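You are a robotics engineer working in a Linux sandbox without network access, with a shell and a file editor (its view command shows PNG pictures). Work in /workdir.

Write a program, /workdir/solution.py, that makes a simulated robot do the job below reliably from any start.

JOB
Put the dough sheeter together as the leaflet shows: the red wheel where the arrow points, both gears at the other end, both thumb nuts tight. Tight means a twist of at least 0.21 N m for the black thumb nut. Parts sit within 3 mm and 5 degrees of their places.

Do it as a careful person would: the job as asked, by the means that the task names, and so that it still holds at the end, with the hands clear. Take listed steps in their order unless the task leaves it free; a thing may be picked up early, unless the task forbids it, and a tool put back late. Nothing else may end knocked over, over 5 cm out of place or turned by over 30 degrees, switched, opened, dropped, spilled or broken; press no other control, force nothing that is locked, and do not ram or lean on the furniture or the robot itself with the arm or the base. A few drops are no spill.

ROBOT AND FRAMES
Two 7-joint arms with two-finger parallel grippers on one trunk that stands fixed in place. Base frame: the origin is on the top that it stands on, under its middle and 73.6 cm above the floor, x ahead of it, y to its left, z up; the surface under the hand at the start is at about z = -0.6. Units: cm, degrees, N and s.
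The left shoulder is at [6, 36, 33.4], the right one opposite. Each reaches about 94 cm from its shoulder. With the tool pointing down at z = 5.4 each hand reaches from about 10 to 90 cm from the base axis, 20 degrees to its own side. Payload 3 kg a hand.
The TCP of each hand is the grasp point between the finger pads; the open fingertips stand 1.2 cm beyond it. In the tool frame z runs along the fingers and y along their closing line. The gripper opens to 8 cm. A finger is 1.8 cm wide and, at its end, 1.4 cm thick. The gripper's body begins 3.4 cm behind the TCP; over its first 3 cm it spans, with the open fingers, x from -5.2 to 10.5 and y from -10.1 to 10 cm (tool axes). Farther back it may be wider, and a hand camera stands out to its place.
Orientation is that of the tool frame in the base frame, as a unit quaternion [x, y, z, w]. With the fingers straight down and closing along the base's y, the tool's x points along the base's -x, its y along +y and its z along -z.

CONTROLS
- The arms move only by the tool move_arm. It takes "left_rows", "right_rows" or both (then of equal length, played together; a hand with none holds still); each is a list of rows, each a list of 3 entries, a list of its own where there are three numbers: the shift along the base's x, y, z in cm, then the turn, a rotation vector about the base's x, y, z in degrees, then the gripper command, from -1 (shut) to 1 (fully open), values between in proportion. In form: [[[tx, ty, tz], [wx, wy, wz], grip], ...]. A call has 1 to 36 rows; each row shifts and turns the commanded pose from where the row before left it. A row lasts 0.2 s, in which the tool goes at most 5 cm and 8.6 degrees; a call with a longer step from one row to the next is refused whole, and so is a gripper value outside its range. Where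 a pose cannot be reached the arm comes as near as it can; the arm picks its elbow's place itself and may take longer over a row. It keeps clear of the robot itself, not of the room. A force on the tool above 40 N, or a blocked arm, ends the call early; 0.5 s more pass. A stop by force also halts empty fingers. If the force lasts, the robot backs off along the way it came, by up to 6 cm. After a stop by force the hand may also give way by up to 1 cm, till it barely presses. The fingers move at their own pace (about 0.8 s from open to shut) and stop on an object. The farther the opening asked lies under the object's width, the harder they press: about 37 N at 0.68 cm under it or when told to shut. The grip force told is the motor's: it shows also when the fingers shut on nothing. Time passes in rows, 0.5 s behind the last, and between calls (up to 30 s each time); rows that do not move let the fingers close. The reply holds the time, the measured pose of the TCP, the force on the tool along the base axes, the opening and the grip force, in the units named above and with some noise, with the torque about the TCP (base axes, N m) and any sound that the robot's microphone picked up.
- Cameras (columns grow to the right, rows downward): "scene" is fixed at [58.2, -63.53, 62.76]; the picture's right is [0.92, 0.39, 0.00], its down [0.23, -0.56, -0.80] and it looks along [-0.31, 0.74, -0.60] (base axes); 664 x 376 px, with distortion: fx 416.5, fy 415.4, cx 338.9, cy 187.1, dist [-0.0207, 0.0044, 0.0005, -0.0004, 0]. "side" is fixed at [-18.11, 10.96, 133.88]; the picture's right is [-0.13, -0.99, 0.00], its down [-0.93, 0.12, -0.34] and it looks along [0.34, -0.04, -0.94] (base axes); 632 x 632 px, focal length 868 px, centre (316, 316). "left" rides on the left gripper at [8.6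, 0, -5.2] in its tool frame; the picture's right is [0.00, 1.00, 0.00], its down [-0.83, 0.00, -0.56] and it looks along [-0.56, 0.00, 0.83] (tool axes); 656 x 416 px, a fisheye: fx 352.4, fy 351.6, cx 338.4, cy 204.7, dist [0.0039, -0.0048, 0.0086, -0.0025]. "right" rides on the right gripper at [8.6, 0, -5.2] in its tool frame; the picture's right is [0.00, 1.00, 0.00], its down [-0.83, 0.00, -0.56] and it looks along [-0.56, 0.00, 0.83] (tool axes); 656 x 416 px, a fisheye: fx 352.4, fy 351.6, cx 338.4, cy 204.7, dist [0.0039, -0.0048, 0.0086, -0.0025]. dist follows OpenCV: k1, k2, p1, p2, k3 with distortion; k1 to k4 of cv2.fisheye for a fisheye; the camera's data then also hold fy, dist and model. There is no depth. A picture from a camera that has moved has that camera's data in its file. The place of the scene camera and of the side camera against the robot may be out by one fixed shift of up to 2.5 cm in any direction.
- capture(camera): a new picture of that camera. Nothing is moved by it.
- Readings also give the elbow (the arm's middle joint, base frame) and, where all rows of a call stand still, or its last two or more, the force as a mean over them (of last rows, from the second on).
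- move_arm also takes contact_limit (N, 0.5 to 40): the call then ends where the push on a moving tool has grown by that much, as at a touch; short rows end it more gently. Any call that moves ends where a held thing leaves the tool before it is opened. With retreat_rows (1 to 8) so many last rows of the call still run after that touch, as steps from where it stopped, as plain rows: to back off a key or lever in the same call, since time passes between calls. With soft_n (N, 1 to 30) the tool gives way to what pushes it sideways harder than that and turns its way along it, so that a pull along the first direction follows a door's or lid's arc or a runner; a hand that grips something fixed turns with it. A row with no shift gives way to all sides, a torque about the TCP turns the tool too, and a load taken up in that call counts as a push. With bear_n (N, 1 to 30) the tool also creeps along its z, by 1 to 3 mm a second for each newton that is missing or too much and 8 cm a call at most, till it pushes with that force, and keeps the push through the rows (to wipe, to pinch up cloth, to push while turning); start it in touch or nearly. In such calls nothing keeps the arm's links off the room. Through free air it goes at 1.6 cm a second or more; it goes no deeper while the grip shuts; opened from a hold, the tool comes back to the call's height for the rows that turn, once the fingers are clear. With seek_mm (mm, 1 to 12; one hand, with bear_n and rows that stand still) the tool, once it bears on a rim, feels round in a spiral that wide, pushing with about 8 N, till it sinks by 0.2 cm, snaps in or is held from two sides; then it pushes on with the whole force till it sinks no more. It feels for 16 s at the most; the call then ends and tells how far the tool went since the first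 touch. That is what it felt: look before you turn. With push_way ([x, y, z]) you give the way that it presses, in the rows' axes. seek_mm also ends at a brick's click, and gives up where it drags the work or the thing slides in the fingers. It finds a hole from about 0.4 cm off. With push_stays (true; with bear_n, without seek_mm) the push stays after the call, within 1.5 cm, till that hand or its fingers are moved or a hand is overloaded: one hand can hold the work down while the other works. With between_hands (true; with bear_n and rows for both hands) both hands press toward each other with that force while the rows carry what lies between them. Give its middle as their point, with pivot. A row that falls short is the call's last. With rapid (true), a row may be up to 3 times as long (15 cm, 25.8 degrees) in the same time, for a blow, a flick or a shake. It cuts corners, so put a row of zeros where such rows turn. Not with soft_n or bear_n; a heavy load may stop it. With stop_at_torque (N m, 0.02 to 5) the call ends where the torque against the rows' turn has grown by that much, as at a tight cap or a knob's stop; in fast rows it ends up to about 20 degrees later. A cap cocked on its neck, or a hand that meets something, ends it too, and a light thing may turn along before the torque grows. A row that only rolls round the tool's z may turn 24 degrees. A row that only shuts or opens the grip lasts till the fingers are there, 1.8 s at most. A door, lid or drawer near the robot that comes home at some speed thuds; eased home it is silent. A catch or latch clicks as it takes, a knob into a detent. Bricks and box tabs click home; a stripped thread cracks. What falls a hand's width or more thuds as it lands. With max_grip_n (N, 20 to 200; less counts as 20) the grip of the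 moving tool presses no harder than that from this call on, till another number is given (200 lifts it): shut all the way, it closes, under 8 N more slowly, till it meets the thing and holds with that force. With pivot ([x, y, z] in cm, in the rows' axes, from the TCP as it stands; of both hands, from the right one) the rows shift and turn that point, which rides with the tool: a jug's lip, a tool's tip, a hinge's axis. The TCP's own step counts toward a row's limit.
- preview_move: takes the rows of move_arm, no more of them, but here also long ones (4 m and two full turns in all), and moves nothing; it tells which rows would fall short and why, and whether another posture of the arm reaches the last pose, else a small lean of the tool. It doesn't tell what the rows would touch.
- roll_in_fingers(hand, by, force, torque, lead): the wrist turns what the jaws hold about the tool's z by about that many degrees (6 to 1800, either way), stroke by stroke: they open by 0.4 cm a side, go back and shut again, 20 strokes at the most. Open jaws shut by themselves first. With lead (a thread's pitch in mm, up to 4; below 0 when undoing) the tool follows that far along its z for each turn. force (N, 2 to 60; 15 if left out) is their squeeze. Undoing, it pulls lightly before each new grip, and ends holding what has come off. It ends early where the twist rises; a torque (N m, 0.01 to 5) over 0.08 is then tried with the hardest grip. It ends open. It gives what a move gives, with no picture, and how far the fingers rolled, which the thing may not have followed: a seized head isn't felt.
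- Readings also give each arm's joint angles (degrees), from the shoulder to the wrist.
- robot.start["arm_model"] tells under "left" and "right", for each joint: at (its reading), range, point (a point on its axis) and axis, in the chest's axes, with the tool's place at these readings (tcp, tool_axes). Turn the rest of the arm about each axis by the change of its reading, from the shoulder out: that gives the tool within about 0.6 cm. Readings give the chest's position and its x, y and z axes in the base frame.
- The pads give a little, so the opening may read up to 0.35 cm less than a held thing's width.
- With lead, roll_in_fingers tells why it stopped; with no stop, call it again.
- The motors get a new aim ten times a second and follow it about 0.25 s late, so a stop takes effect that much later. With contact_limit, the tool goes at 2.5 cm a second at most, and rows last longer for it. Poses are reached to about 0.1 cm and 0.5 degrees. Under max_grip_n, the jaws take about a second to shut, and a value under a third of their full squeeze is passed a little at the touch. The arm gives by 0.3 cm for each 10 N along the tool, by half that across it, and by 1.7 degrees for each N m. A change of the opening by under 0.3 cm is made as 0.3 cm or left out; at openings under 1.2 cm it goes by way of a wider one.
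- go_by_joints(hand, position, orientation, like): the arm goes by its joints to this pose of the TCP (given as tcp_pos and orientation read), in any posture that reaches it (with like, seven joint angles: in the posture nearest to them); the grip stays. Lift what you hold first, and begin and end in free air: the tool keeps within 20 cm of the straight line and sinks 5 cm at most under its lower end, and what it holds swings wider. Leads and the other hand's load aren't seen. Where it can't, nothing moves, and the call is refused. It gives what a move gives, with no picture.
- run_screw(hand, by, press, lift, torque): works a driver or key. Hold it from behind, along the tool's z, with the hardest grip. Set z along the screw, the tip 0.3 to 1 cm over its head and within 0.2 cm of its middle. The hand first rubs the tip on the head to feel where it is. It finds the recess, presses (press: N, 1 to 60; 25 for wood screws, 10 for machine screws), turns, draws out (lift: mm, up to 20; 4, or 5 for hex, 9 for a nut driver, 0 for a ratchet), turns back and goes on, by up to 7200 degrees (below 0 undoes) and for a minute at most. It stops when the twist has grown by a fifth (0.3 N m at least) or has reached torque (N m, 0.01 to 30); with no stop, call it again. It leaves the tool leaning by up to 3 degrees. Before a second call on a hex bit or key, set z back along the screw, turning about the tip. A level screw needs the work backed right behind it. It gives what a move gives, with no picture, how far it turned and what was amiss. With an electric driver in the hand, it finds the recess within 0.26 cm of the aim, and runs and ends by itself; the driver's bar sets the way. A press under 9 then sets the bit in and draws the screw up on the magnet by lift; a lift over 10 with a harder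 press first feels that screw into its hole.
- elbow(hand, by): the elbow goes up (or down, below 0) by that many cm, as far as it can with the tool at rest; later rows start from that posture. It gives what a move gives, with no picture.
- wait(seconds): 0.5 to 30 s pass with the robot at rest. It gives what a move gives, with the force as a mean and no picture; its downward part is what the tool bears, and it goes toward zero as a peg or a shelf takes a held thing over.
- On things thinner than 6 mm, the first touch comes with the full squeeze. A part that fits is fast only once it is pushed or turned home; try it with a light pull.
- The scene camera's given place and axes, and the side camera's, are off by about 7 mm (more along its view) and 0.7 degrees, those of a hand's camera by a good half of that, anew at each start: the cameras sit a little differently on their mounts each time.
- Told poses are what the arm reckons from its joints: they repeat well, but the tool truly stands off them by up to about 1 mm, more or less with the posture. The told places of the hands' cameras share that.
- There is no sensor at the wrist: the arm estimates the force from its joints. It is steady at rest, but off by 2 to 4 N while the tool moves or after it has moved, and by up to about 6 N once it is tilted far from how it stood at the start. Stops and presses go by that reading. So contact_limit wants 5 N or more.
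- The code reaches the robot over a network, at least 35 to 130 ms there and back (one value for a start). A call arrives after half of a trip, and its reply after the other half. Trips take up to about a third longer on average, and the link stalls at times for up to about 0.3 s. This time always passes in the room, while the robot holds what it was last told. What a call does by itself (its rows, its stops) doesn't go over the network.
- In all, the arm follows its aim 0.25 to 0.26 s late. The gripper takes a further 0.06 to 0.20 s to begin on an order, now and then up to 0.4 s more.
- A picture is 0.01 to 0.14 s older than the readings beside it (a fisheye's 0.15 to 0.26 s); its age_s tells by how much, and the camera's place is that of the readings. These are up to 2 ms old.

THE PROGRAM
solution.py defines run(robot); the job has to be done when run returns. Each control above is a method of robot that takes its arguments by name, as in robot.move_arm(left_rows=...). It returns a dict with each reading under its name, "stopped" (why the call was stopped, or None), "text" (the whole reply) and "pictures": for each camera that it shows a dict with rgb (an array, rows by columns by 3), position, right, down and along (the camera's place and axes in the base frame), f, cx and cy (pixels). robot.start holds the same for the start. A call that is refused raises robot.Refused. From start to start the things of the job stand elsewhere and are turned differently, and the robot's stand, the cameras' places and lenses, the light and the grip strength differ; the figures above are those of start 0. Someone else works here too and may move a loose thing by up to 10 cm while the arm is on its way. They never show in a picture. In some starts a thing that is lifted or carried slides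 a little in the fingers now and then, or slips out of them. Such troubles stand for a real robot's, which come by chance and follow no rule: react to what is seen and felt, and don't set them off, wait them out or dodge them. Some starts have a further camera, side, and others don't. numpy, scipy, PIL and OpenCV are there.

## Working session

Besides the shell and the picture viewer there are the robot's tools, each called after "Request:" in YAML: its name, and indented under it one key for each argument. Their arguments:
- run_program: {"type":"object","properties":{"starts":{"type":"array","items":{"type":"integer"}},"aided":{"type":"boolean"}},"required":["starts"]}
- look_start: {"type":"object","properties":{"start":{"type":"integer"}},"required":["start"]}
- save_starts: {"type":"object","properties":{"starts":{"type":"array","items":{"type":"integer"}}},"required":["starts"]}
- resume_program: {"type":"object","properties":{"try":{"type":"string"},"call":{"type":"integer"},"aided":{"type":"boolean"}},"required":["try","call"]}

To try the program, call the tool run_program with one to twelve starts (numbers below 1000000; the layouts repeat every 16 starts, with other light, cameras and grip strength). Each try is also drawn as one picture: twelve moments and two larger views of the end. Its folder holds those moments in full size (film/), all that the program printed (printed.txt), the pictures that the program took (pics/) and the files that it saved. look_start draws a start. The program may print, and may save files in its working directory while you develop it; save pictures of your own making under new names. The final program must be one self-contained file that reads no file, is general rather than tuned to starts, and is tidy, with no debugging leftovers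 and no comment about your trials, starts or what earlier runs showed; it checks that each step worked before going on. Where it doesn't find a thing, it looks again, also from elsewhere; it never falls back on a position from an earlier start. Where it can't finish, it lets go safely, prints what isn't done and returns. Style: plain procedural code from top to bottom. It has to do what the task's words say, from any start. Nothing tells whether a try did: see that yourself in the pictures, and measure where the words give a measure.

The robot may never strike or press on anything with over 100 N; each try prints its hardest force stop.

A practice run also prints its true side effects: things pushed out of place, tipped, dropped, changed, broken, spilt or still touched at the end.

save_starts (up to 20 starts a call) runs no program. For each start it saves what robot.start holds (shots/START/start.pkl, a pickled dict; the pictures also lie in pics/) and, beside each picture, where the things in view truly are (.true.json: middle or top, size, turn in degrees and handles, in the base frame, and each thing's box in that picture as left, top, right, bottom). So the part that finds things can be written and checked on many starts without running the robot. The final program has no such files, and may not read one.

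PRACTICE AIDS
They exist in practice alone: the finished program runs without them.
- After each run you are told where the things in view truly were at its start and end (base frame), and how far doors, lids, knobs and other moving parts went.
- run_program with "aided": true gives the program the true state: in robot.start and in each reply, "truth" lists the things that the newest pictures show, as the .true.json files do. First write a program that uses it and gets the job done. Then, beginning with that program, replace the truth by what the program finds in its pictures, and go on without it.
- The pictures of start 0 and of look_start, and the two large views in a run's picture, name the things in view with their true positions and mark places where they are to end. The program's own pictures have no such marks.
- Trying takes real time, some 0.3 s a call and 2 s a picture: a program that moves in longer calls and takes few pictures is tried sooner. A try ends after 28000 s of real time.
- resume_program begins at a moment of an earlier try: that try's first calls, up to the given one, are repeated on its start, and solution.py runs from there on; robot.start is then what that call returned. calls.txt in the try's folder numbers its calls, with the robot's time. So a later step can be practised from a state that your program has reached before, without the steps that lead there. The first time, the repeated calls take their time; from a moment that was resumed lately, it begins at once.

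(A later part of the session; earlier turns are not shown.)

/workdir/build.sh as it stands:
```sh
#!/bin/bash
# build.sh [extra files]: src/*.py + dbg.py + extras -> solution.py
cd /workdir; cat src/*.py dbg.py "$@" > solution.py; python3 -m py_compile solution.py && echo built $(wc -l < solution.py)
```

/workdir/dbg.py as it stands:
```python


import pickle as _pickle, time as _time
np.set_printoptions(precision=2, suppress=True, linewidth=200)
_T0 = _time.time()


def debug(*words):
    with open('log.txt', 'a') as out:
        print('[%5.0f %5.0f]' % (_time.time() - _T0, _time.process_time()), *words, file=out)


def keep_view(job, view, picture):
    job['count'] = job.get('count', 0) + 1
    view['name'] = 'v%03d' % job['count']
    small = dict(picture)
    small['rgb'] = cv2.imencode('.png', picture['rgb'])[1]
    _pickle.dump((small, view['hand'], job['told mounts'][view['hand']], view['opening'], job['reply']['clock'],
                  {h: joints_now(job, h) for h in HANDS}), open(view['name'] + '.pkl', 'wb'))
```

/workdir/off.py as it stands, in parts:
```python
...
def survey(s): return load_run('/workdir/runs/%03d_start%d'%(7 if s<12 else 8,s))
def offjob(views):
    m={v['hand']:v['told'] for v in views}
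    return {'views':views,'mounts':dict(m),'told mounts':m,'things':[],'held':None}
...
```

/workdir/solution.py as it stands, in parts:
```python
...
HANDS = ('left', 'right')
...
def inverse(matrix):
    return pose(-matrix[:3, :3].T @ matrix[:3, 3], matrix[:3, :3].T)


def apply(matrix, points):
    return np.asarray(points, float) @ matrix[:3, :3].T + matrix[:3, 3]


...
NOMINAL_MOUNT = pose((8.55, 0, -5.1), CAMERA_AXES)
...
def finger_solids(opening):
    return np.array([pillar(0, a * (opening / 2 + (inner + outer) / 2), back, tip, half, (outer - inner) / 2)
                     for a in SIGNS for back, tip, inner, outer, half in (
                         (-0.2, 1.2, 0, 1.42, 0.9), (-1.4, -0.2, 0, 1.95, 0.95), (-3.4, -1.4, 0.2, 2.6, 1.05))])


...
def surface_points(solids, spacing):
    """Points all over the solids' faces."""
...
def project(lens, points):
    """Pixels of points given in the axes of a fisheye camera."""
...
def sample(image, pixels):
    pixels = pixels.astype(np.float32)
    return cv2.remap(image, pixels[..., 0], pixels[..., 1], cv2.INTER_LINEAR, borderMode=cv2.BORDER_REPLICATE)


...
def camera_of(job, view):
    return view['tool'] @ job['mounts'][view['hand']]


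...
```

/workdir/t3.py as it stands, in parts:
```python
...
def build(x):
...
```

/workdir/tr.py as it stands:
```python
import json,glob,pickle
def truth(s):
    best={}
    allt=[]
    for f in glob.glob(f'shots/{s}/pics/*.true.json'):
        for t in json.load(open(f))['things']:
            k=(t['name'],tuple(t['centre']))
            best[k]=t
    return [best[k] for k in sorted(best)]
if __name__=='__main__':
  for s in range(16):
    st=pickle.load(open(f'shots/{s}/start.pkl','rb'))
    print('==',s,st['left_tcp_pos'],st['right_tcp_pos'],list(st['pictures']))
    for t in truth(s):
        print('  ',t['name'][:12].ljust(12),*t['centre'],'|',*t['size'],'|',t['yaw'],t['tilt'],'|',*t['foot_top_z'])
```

View /workdir/v/a.png

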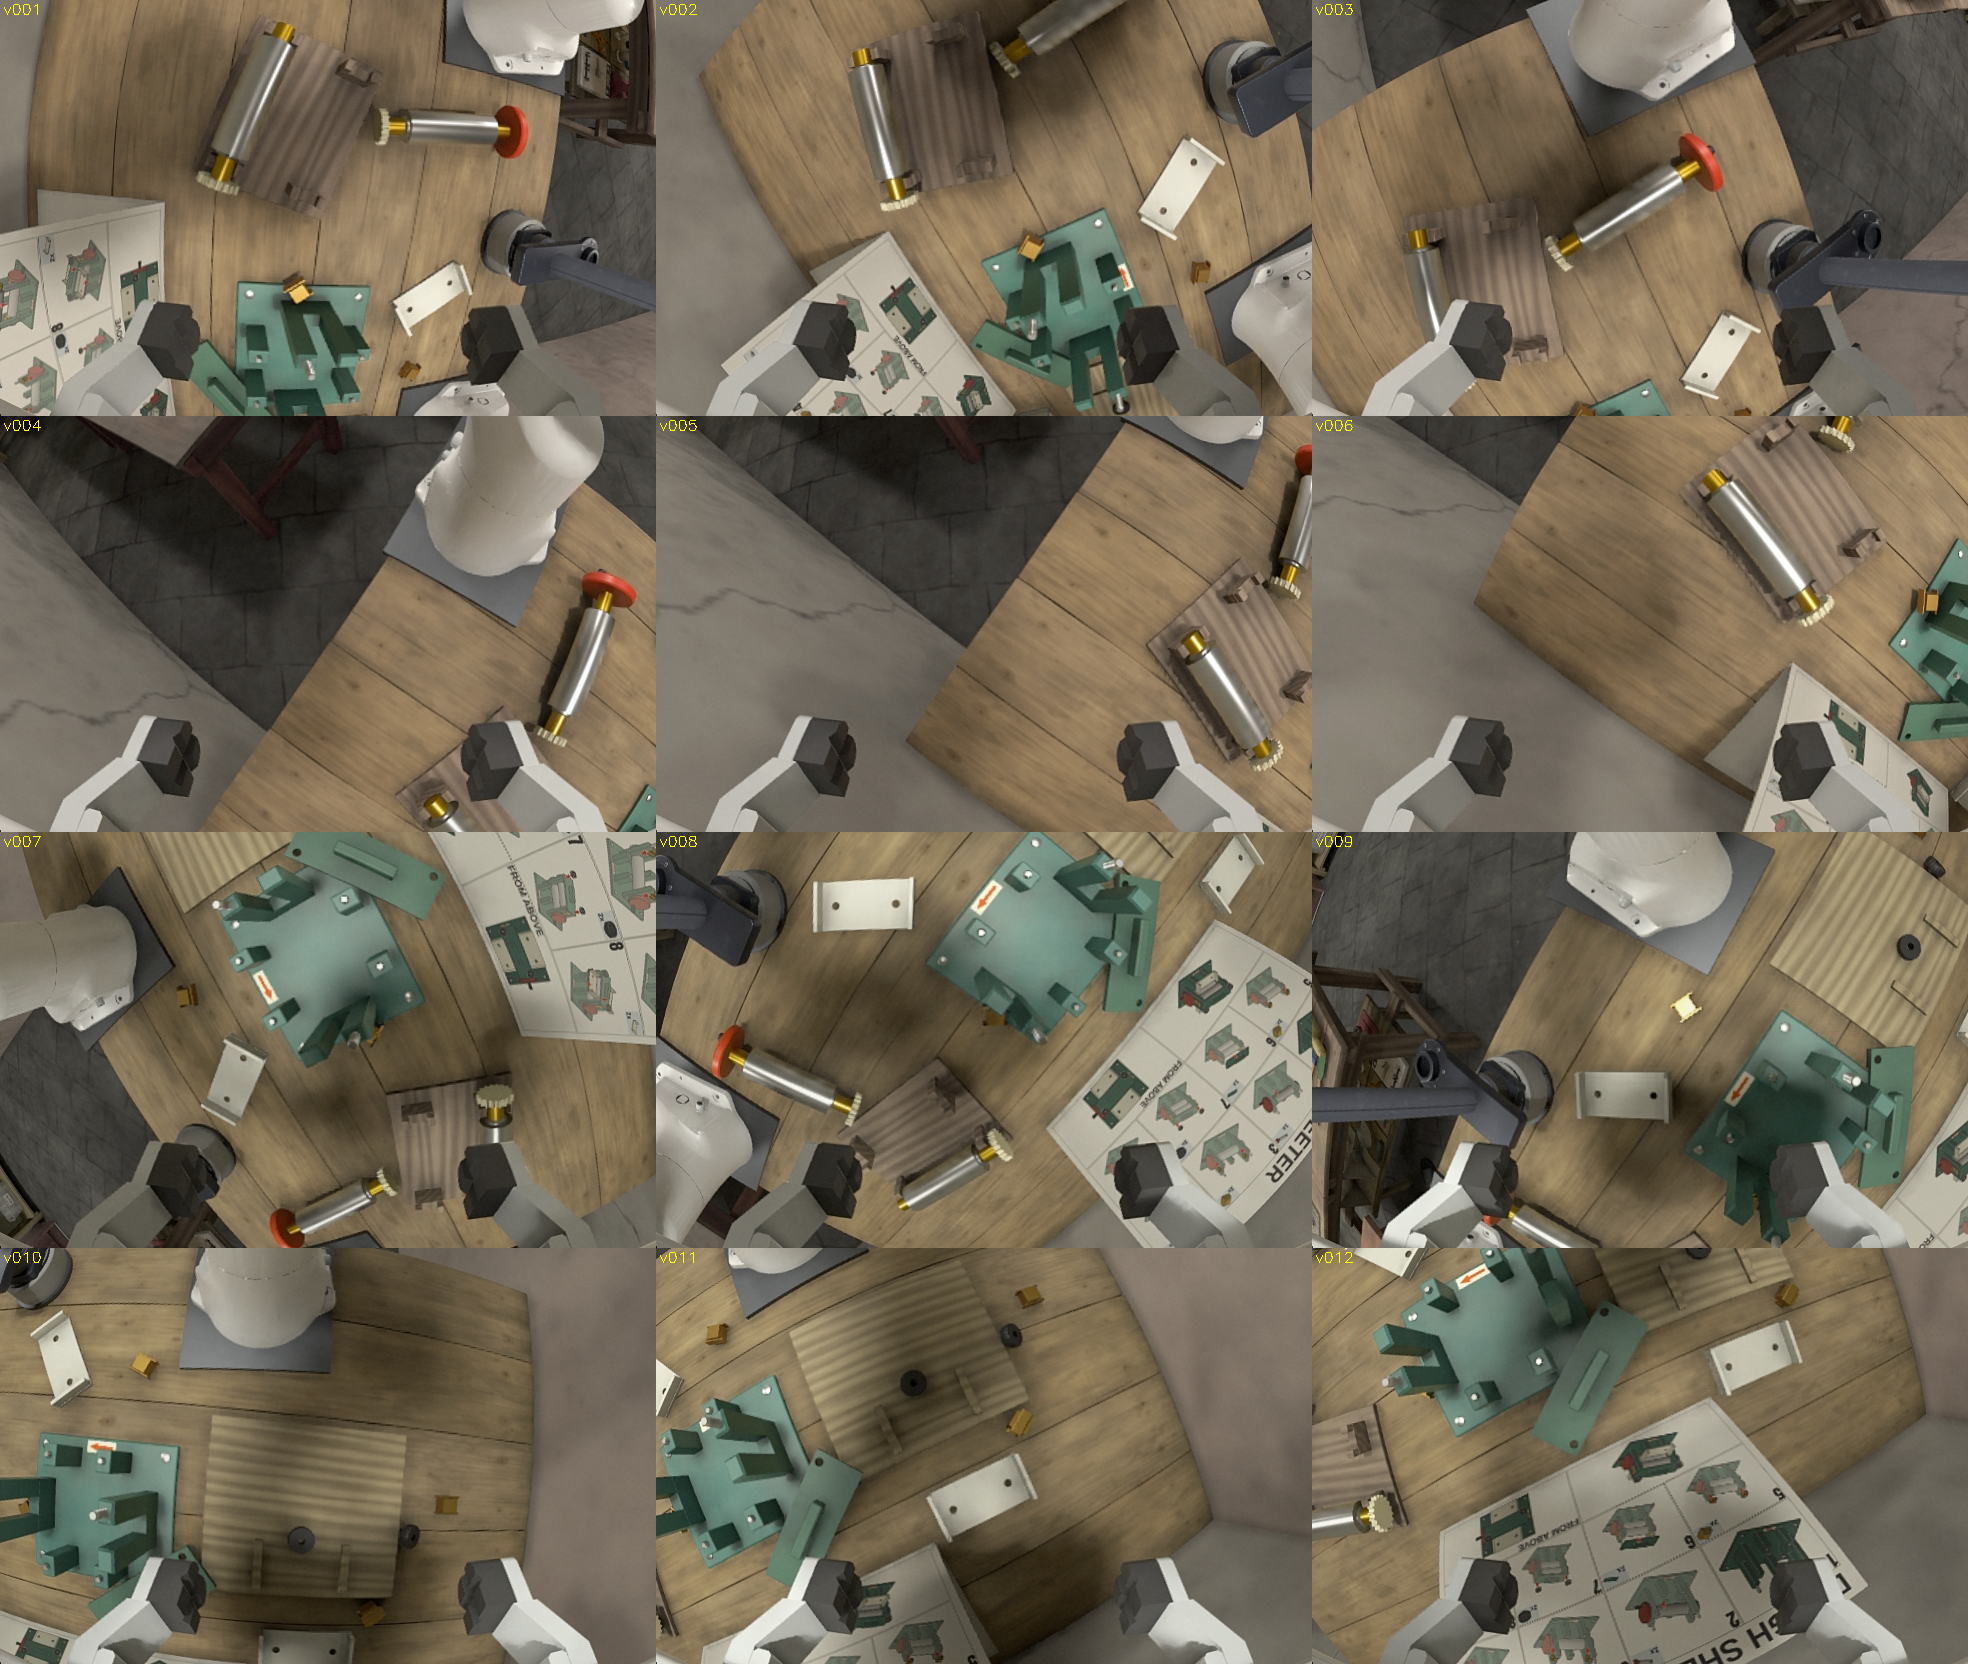

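View /workdir/v/b.png

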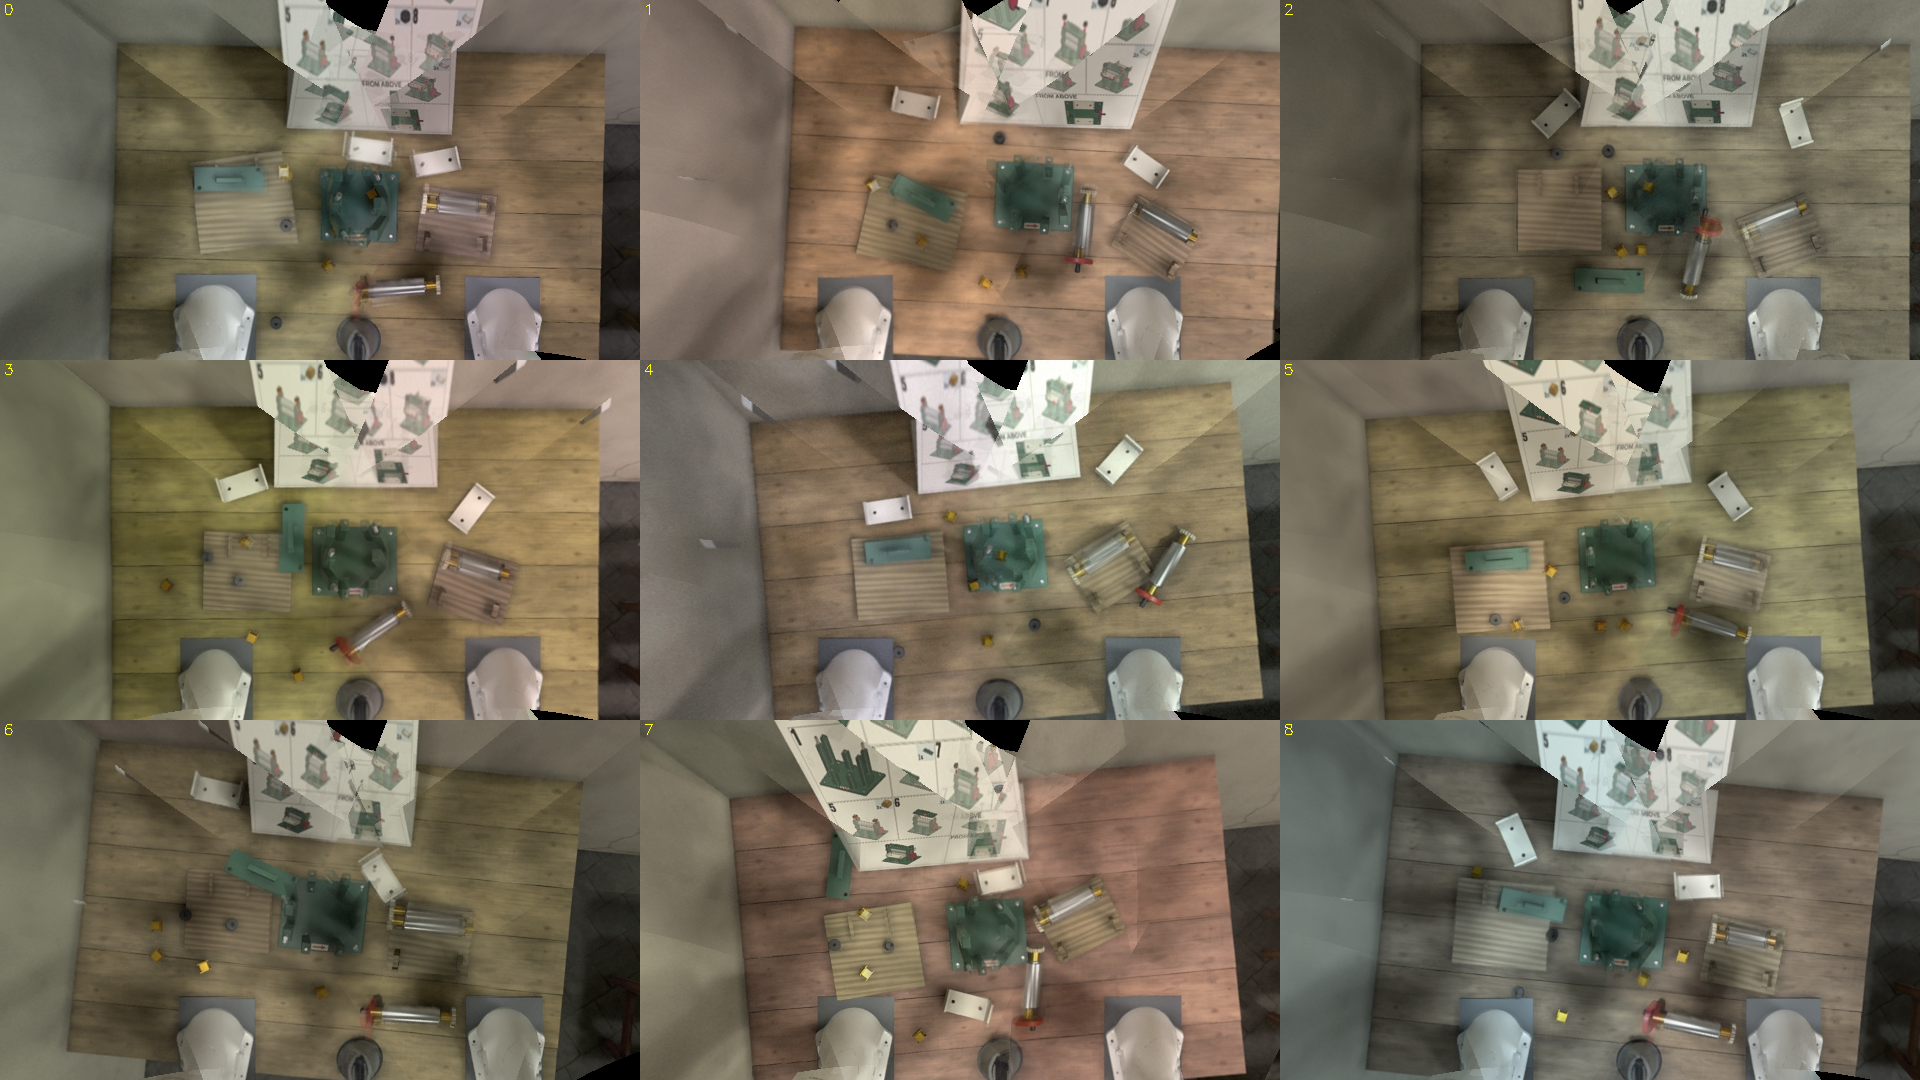

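View /workdir/v/c.png

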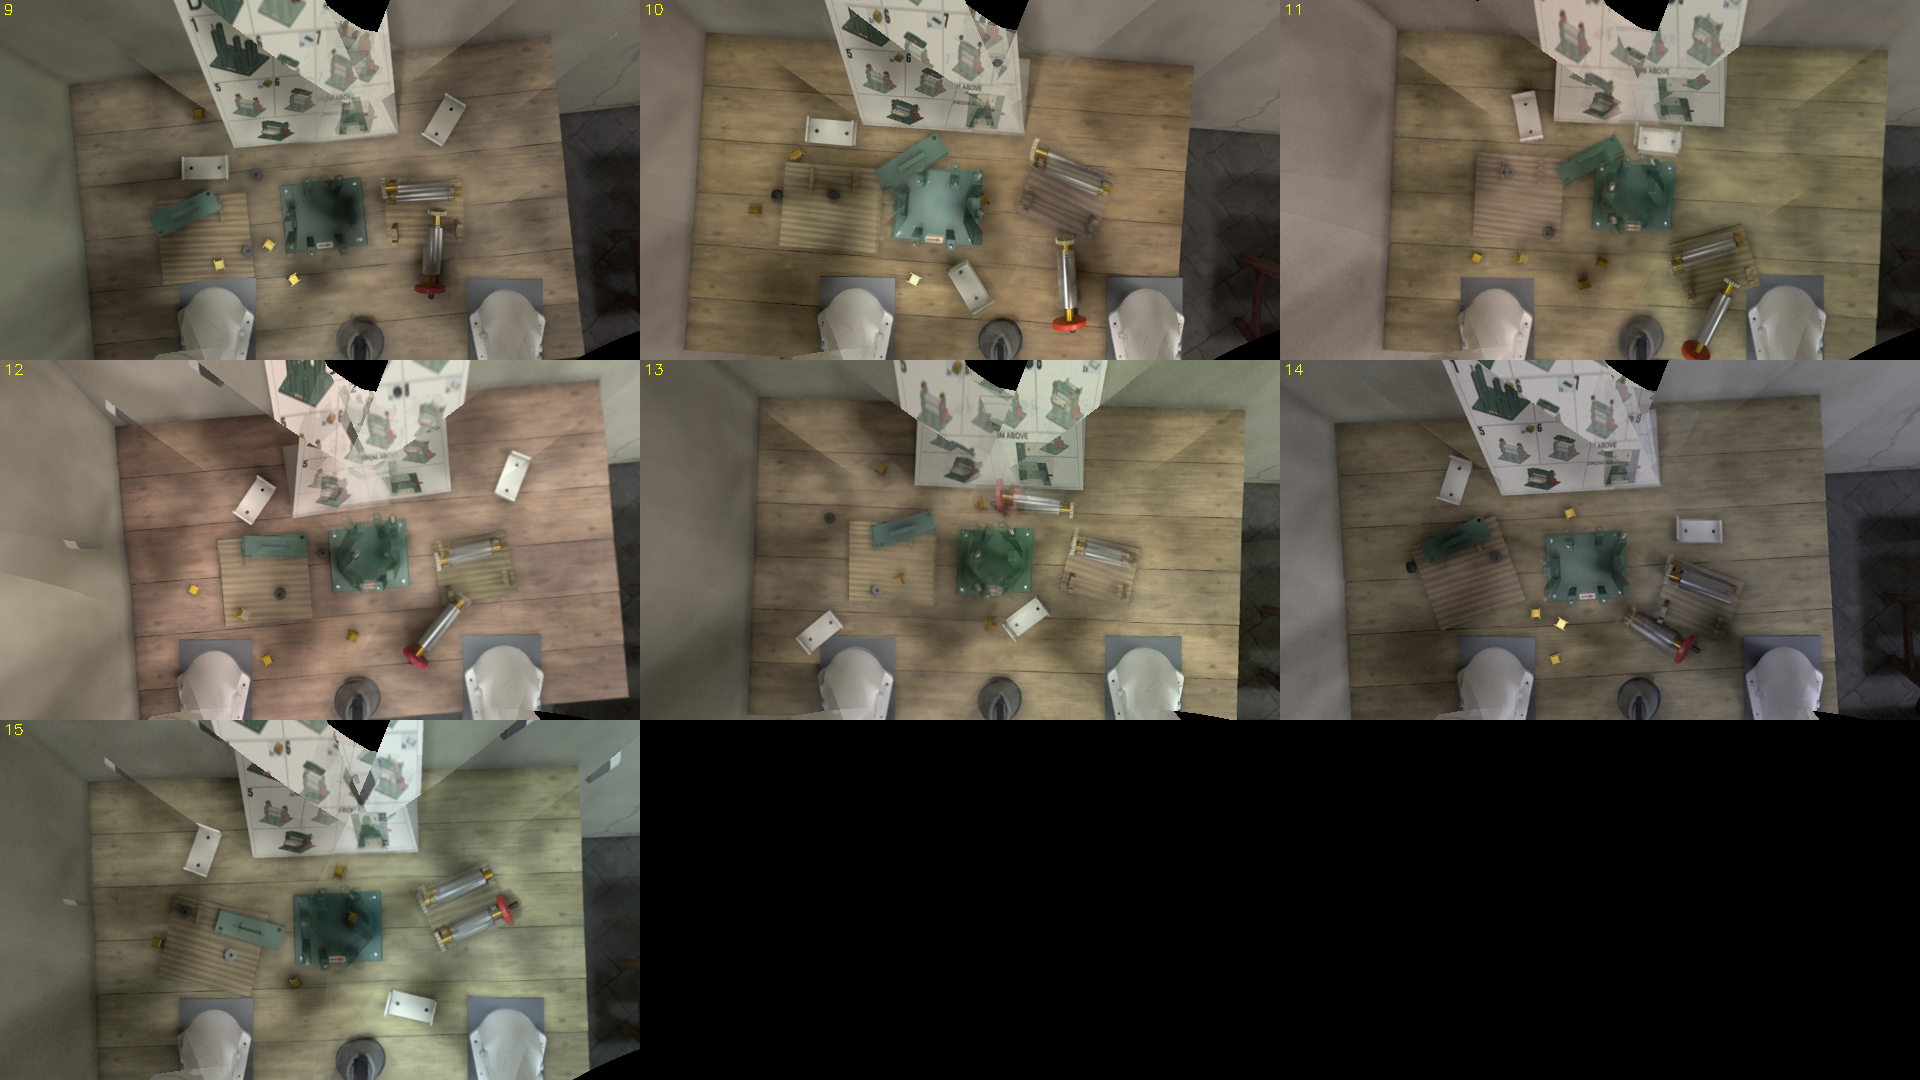

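```bash
cd /workdir
python3 - <<'EOF'
exec(open('/workdir/off.py').read())
import matplotlib
EOF
python3 - <<'EOF'
exec(open('/workdir/off.py').read())
def chroma(rgb):
    l=np.log(rgb.astype(np.float32)+6); return np.stack([l[...,0]-l[...,1],(l[...,0]+l[...,1])/2-l[...,2],l.mean(-1)],-1)
fs=finger_solids(8); pts=surface_points(fs,0.2); pts=pts[(pts[:,2]<-0.5)&(pts[:,2]>-3)]
for s in range(16):
    V=survey(s); job=offjob(V); T=truth(s); z=min(t['foot_top_z'][0] for t in T if t['name']=='leaflet')
    for h in HANDS:
        vs=[v for v in V if v['hand']==h]
        px=project(vs[0]['lens'],apply(inverse(NOMINAL_MOUNT),pts)); px=px[px[:,1]<412]
        f=np.array([np.median(chroma(sample(v['rgb'],px[None])[0]),0) for v in vs]); w=np.median(f,0)
        def cls(P):
            out=[]
            for v in vs:
                c=apply(inverse(camera_of(job,v)),P); p=project(v['lens'],c); ok=(p>2).all(-1)&(p[:,0]<653)&(p[:,1]<290)
                if ok.any(): out.append(chroma(sample(v['rgb'],p[ok][None])[0])-w*[1,1,0])
            return np.median(np.concatenate(out),0) if out else np.full(3,np.nan)
        def of(n): return cls(np.array([np.array(t['centre'])+[a,b,0] for t in T if n in t['name'] for a in (-.8,0,.8) for b in (-.8,0,.8)]))
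        G=np.array([[x,y,z] for x in range(15,50,2) for y in range(-45,45,2)])
        print(s,h[0],'wb',w[:2],'sd',f.std(0)[:2],'table',cls(G),'block',of('block'),'nut',of('nut'),'plate',of('plate'),'bridge',of('bridge'))
EOF
```

```text
0 l wb [-0.04  0.04] sd [0.01 0.02] table [0.11 0.26 4.59] block [0.13 0.53 4.49] nut [0.07 0.06 4.49] plate [0.   0.01 5.47] bridge [-0.32 -0.13  4.33]
0 r wb [0.07 0.02] sd [0.01 0.02] table [0.14 0.34 4.53] block [0.22 0.94 3.87] nut [0.06 0.05 3.28] plate [0.02 0.04 5.37] bridge [nan nan nan]
1 l wb [0.09 0.17] sd [0.01 0.02] table [0.2  0.28 4.66] block [0.31 1.08 4.17] nut [-0.   -0.05  4.02] plate [0.03 0.02 5.23] bridge [-0.31 -0.07  4.26]
1 r wb [0.01 0.05] sd [0.01 0.02] table [0.22 0.28 4.62] block [0.36 1.07 3.81] nut [0.01 0.01 3.53] plate [0.04 0.05 5.43] bridge [nan nan nan]
2 l wb [0.02 0.14] sd [0.01 0.02] table [0.1  0.2  4.34] block [0.28 1.06 3.89] nut [ 0.03 -0.02  3.72] plate [0.01 0.03 4.83] bridge [-0.29 -0.04  3.99]
2 r wb [-0.04  0.05] sd [0.   0.02] table [0.1  0.2  4.54] block [0.26 1.06 3.91] nut [ 0.04 -0.01  3.92] plate [0.02 0.06 5.23] bridge [-0.26 -0.02  4.14]
3 l wb [-0.02  0.16] sd [0.01 0.02] table [0.09 0.31 4.41] block [0.29 1.09 3.95] nut [ 0.   -0.04  3.8 ] plate [0.02 0.03 5.26] bridge [-0.34 -0.1   4.13]
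3 r wb [0.09 0.1 ] sd [0.   0.01] table [0.1  0.36 4.55] block [0.29 0.84 4.07] nut [nan nan nan] plate [0.01 0.04 5.45] bridge [-0.34 -0.06  4.24]
4 l wb [0.02 0.  ] sd [0.01 0.02] table [0.13 0.28 4.63] block [0.19 1.17 4.21] nut [ 0.   -0.04  4.24] plate [0.02 0.02 5.44] bridge [-0.29 -0.07  4.38]
4 r wb [-0.07  0.03] sd [0.   0.01] table [0.16 0.31 4.6 ] block [0.21 1.23 3.92] nut [ 0.01 -0.02  3.79] plate [0.03 0.05 5.47] bridge [nan nan nan]
5 l wb [0.03 0.16] sd [0.01 0.03] table [0.1  0.26 4.63] block [0.36 1.25 3.98] nut [ 0.01 -0.05  4.21] plate [0.02 0.01 5.23] bridge [-0.31 -0.1   4.52]
5 r wb [-0.05  0.04] sd [0.   0.01] table [0.08 0.3  4.65] block [0.29 1.43 4.26] nut [0.05 0.22 3.82] plate [0.02 0.04 5.23] bridge [nan nan nan]
6 l wb [0.01 0.12] sd [0.01 0.02] table [0.11 0.23 4.31] block [0.25 1.17 4.  ] nut [ 0.01 -0.03  3.67] plate [0.01 0.02 4.92] bridge [-0.36 -0.06  4.24]
6 r wb [-0.01  0.12] sd [0.01 0.01] table [0.11 0.29 4.39] block [0.24 1.29 4.36] nut [nan nan nan] plate [0.02 0.03 5.17] bridge [nan nan nan]
7 l wb [0.02 0.15] sd [0.01 0.02] table [0.11 0.18 4.64] block [0.23 0.96 4.21] nut [ 0.   -0.03  4.09] plate [0.02 0.03 5.39] bridge [-0.33 -0.04  4.08]
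7 r wb [0.07 0.12] sd [0.01 0.02] table [0.23 0.22 4.61] block [0.26 1.29 4.13] nut [nan nan nan] plate [0.03 0.06 5.35] bridge [nan nan nan]
8 l wb [-0.13 -0.04] sd [0.01 0.01] table [0.12 0.15 4.55] block [0.22 1.04 3.88] nut [ 0.01 -0.05  3.62] plate [0.02 0.01 5.46] bridge [-0.26 -0.06  4.47]
8 r wb [-0.02  0.03] sd [0.01 0.02] table [0.13 0.19 4.63] block [0.19 1.01 4.36] nut [nan nan nan] plate [0.02 0.04 5.31] bridge [nan nan nan]
9 l wb [0.   0.12] sd [0.01 0.02] table [0.1  0.16 4.46] block [0.23 0.84 4.42] nut [ 0.   -0.06  4.19] plate [0.01 0.02 5.15] bridge [-0.29 -0.09  3.94]
9 r wb [0.02 0.08] sd [0.   0.01] table [0.12 0.22 4.53] block [0.29 1.03 4.25] nut [nan nan nan] plate [0.02 0.08 4.93] bridge [nan nan nan]
10 l wb [0.01 0.09] sd [0.01 0.04] table [0.13 0.29 4.5 ] block [0.26 0.82 3.94] nut [0.05 0.04 3.47] plate [0.01 0.04 5.18] bridge [-0.26 -0.03  4.47]
10 r wb [0.04 0.12] sd [0.01 0.01] table [0.16 0.28 4.58] block [0.28 0.87 4.32] nut [nan nan nan] plate [-0.02 -0.02  5.42] bridge [nan nan nan]
11 l wb [0.08 0.14] sd [0.01 0.02] table [0.08 0.21 4.49] block [0.22 1.13 3.8 ] nut [ 0.01 -0.05  4.  ] plate [0.01 0.01 5.22] bridge [-0.32 -0.03  3.99]
11 r wb [-0.01  0.05] sd [0.01 0.01] table [0.07 0.31 4.49] block [0.2  1.51 4.  ] nut [nan nan nan] plate [0.02 0.04 5.25] bridge [-0.38 -0.03  4.03]
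12 l wb [0.08 0.11] sd [0.01 0.02] table [0.11 0.19 4.68] block [0.18 1.06 4.28] nut [0.03 0.01 4.13] plate [ 0.   -0.    5.49] bridge [-0.31 -0.08  4.41]
12 r wb [-0.02  0.04] sd [0.01 0.01] table [0.19 0.24 4.72] block [0.26 1.34 4.2 ] nut [-0.38 -0.02  4.1 ] plate [0.02 0.04 5.49] bridge [nan nan nan]
13 l wb [0.01 0.07] sd [0.01 0.02] table [0.12 0.24 4.55] block [0.25 0.68 4.17] nut [ 0.02 -0.02  3.89] plate [0.02 0.01 5.17] bridge [-0.27 -0.1   4.25]
13 r wb [-0.07  0.04] sd [0.01 0.02] table [0.17 0.3  4.71] block [0.37 0.95 4.2 ] nut [nan nan nan] plate [0.03 0.05 5.4 ] bridge [nan nan nan]
14 l wb [-0.  0.] sd [0.01 0.03] table [0.11 0.26 4.28] block [0.24 0.93 4.29] nut [ 0.03 -0.    3.18] plate [0.03 0.03 4.9 ] bridge [-0.31 -0.01  3.44]
14 r wb [-0.02 -0.12] sd [0.   0.01] table [0.09 0.29 4.34] block [0.22 1.06 3.63] nut [nan nan nan] plate [0.02 0.06 4.85] bridge [nan nan nan]
15 l wb [0.   0.08] sd [0.01 0.02] table [0.06 0.2  4.47] block [0.16 0.94 3.93] nut [ 0.   -0.03  3.76] plate [0.02 0.01 5.23] bridge [-0.22 -0.04  4.31]
15 r wb [-0.1  -0.04] sd [0.   0.01] table [0.06 0.26 4.71] block [0.13 0.71 4.37] nut [nan nan nan] plate [0.06 0.03 5.5 ] bridge [nan nan nan]Traceback (most recent call last):
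  File "<stdin>", line 2, in <module>
ModuleNotFoundError: No module named 'matplotlib'
```

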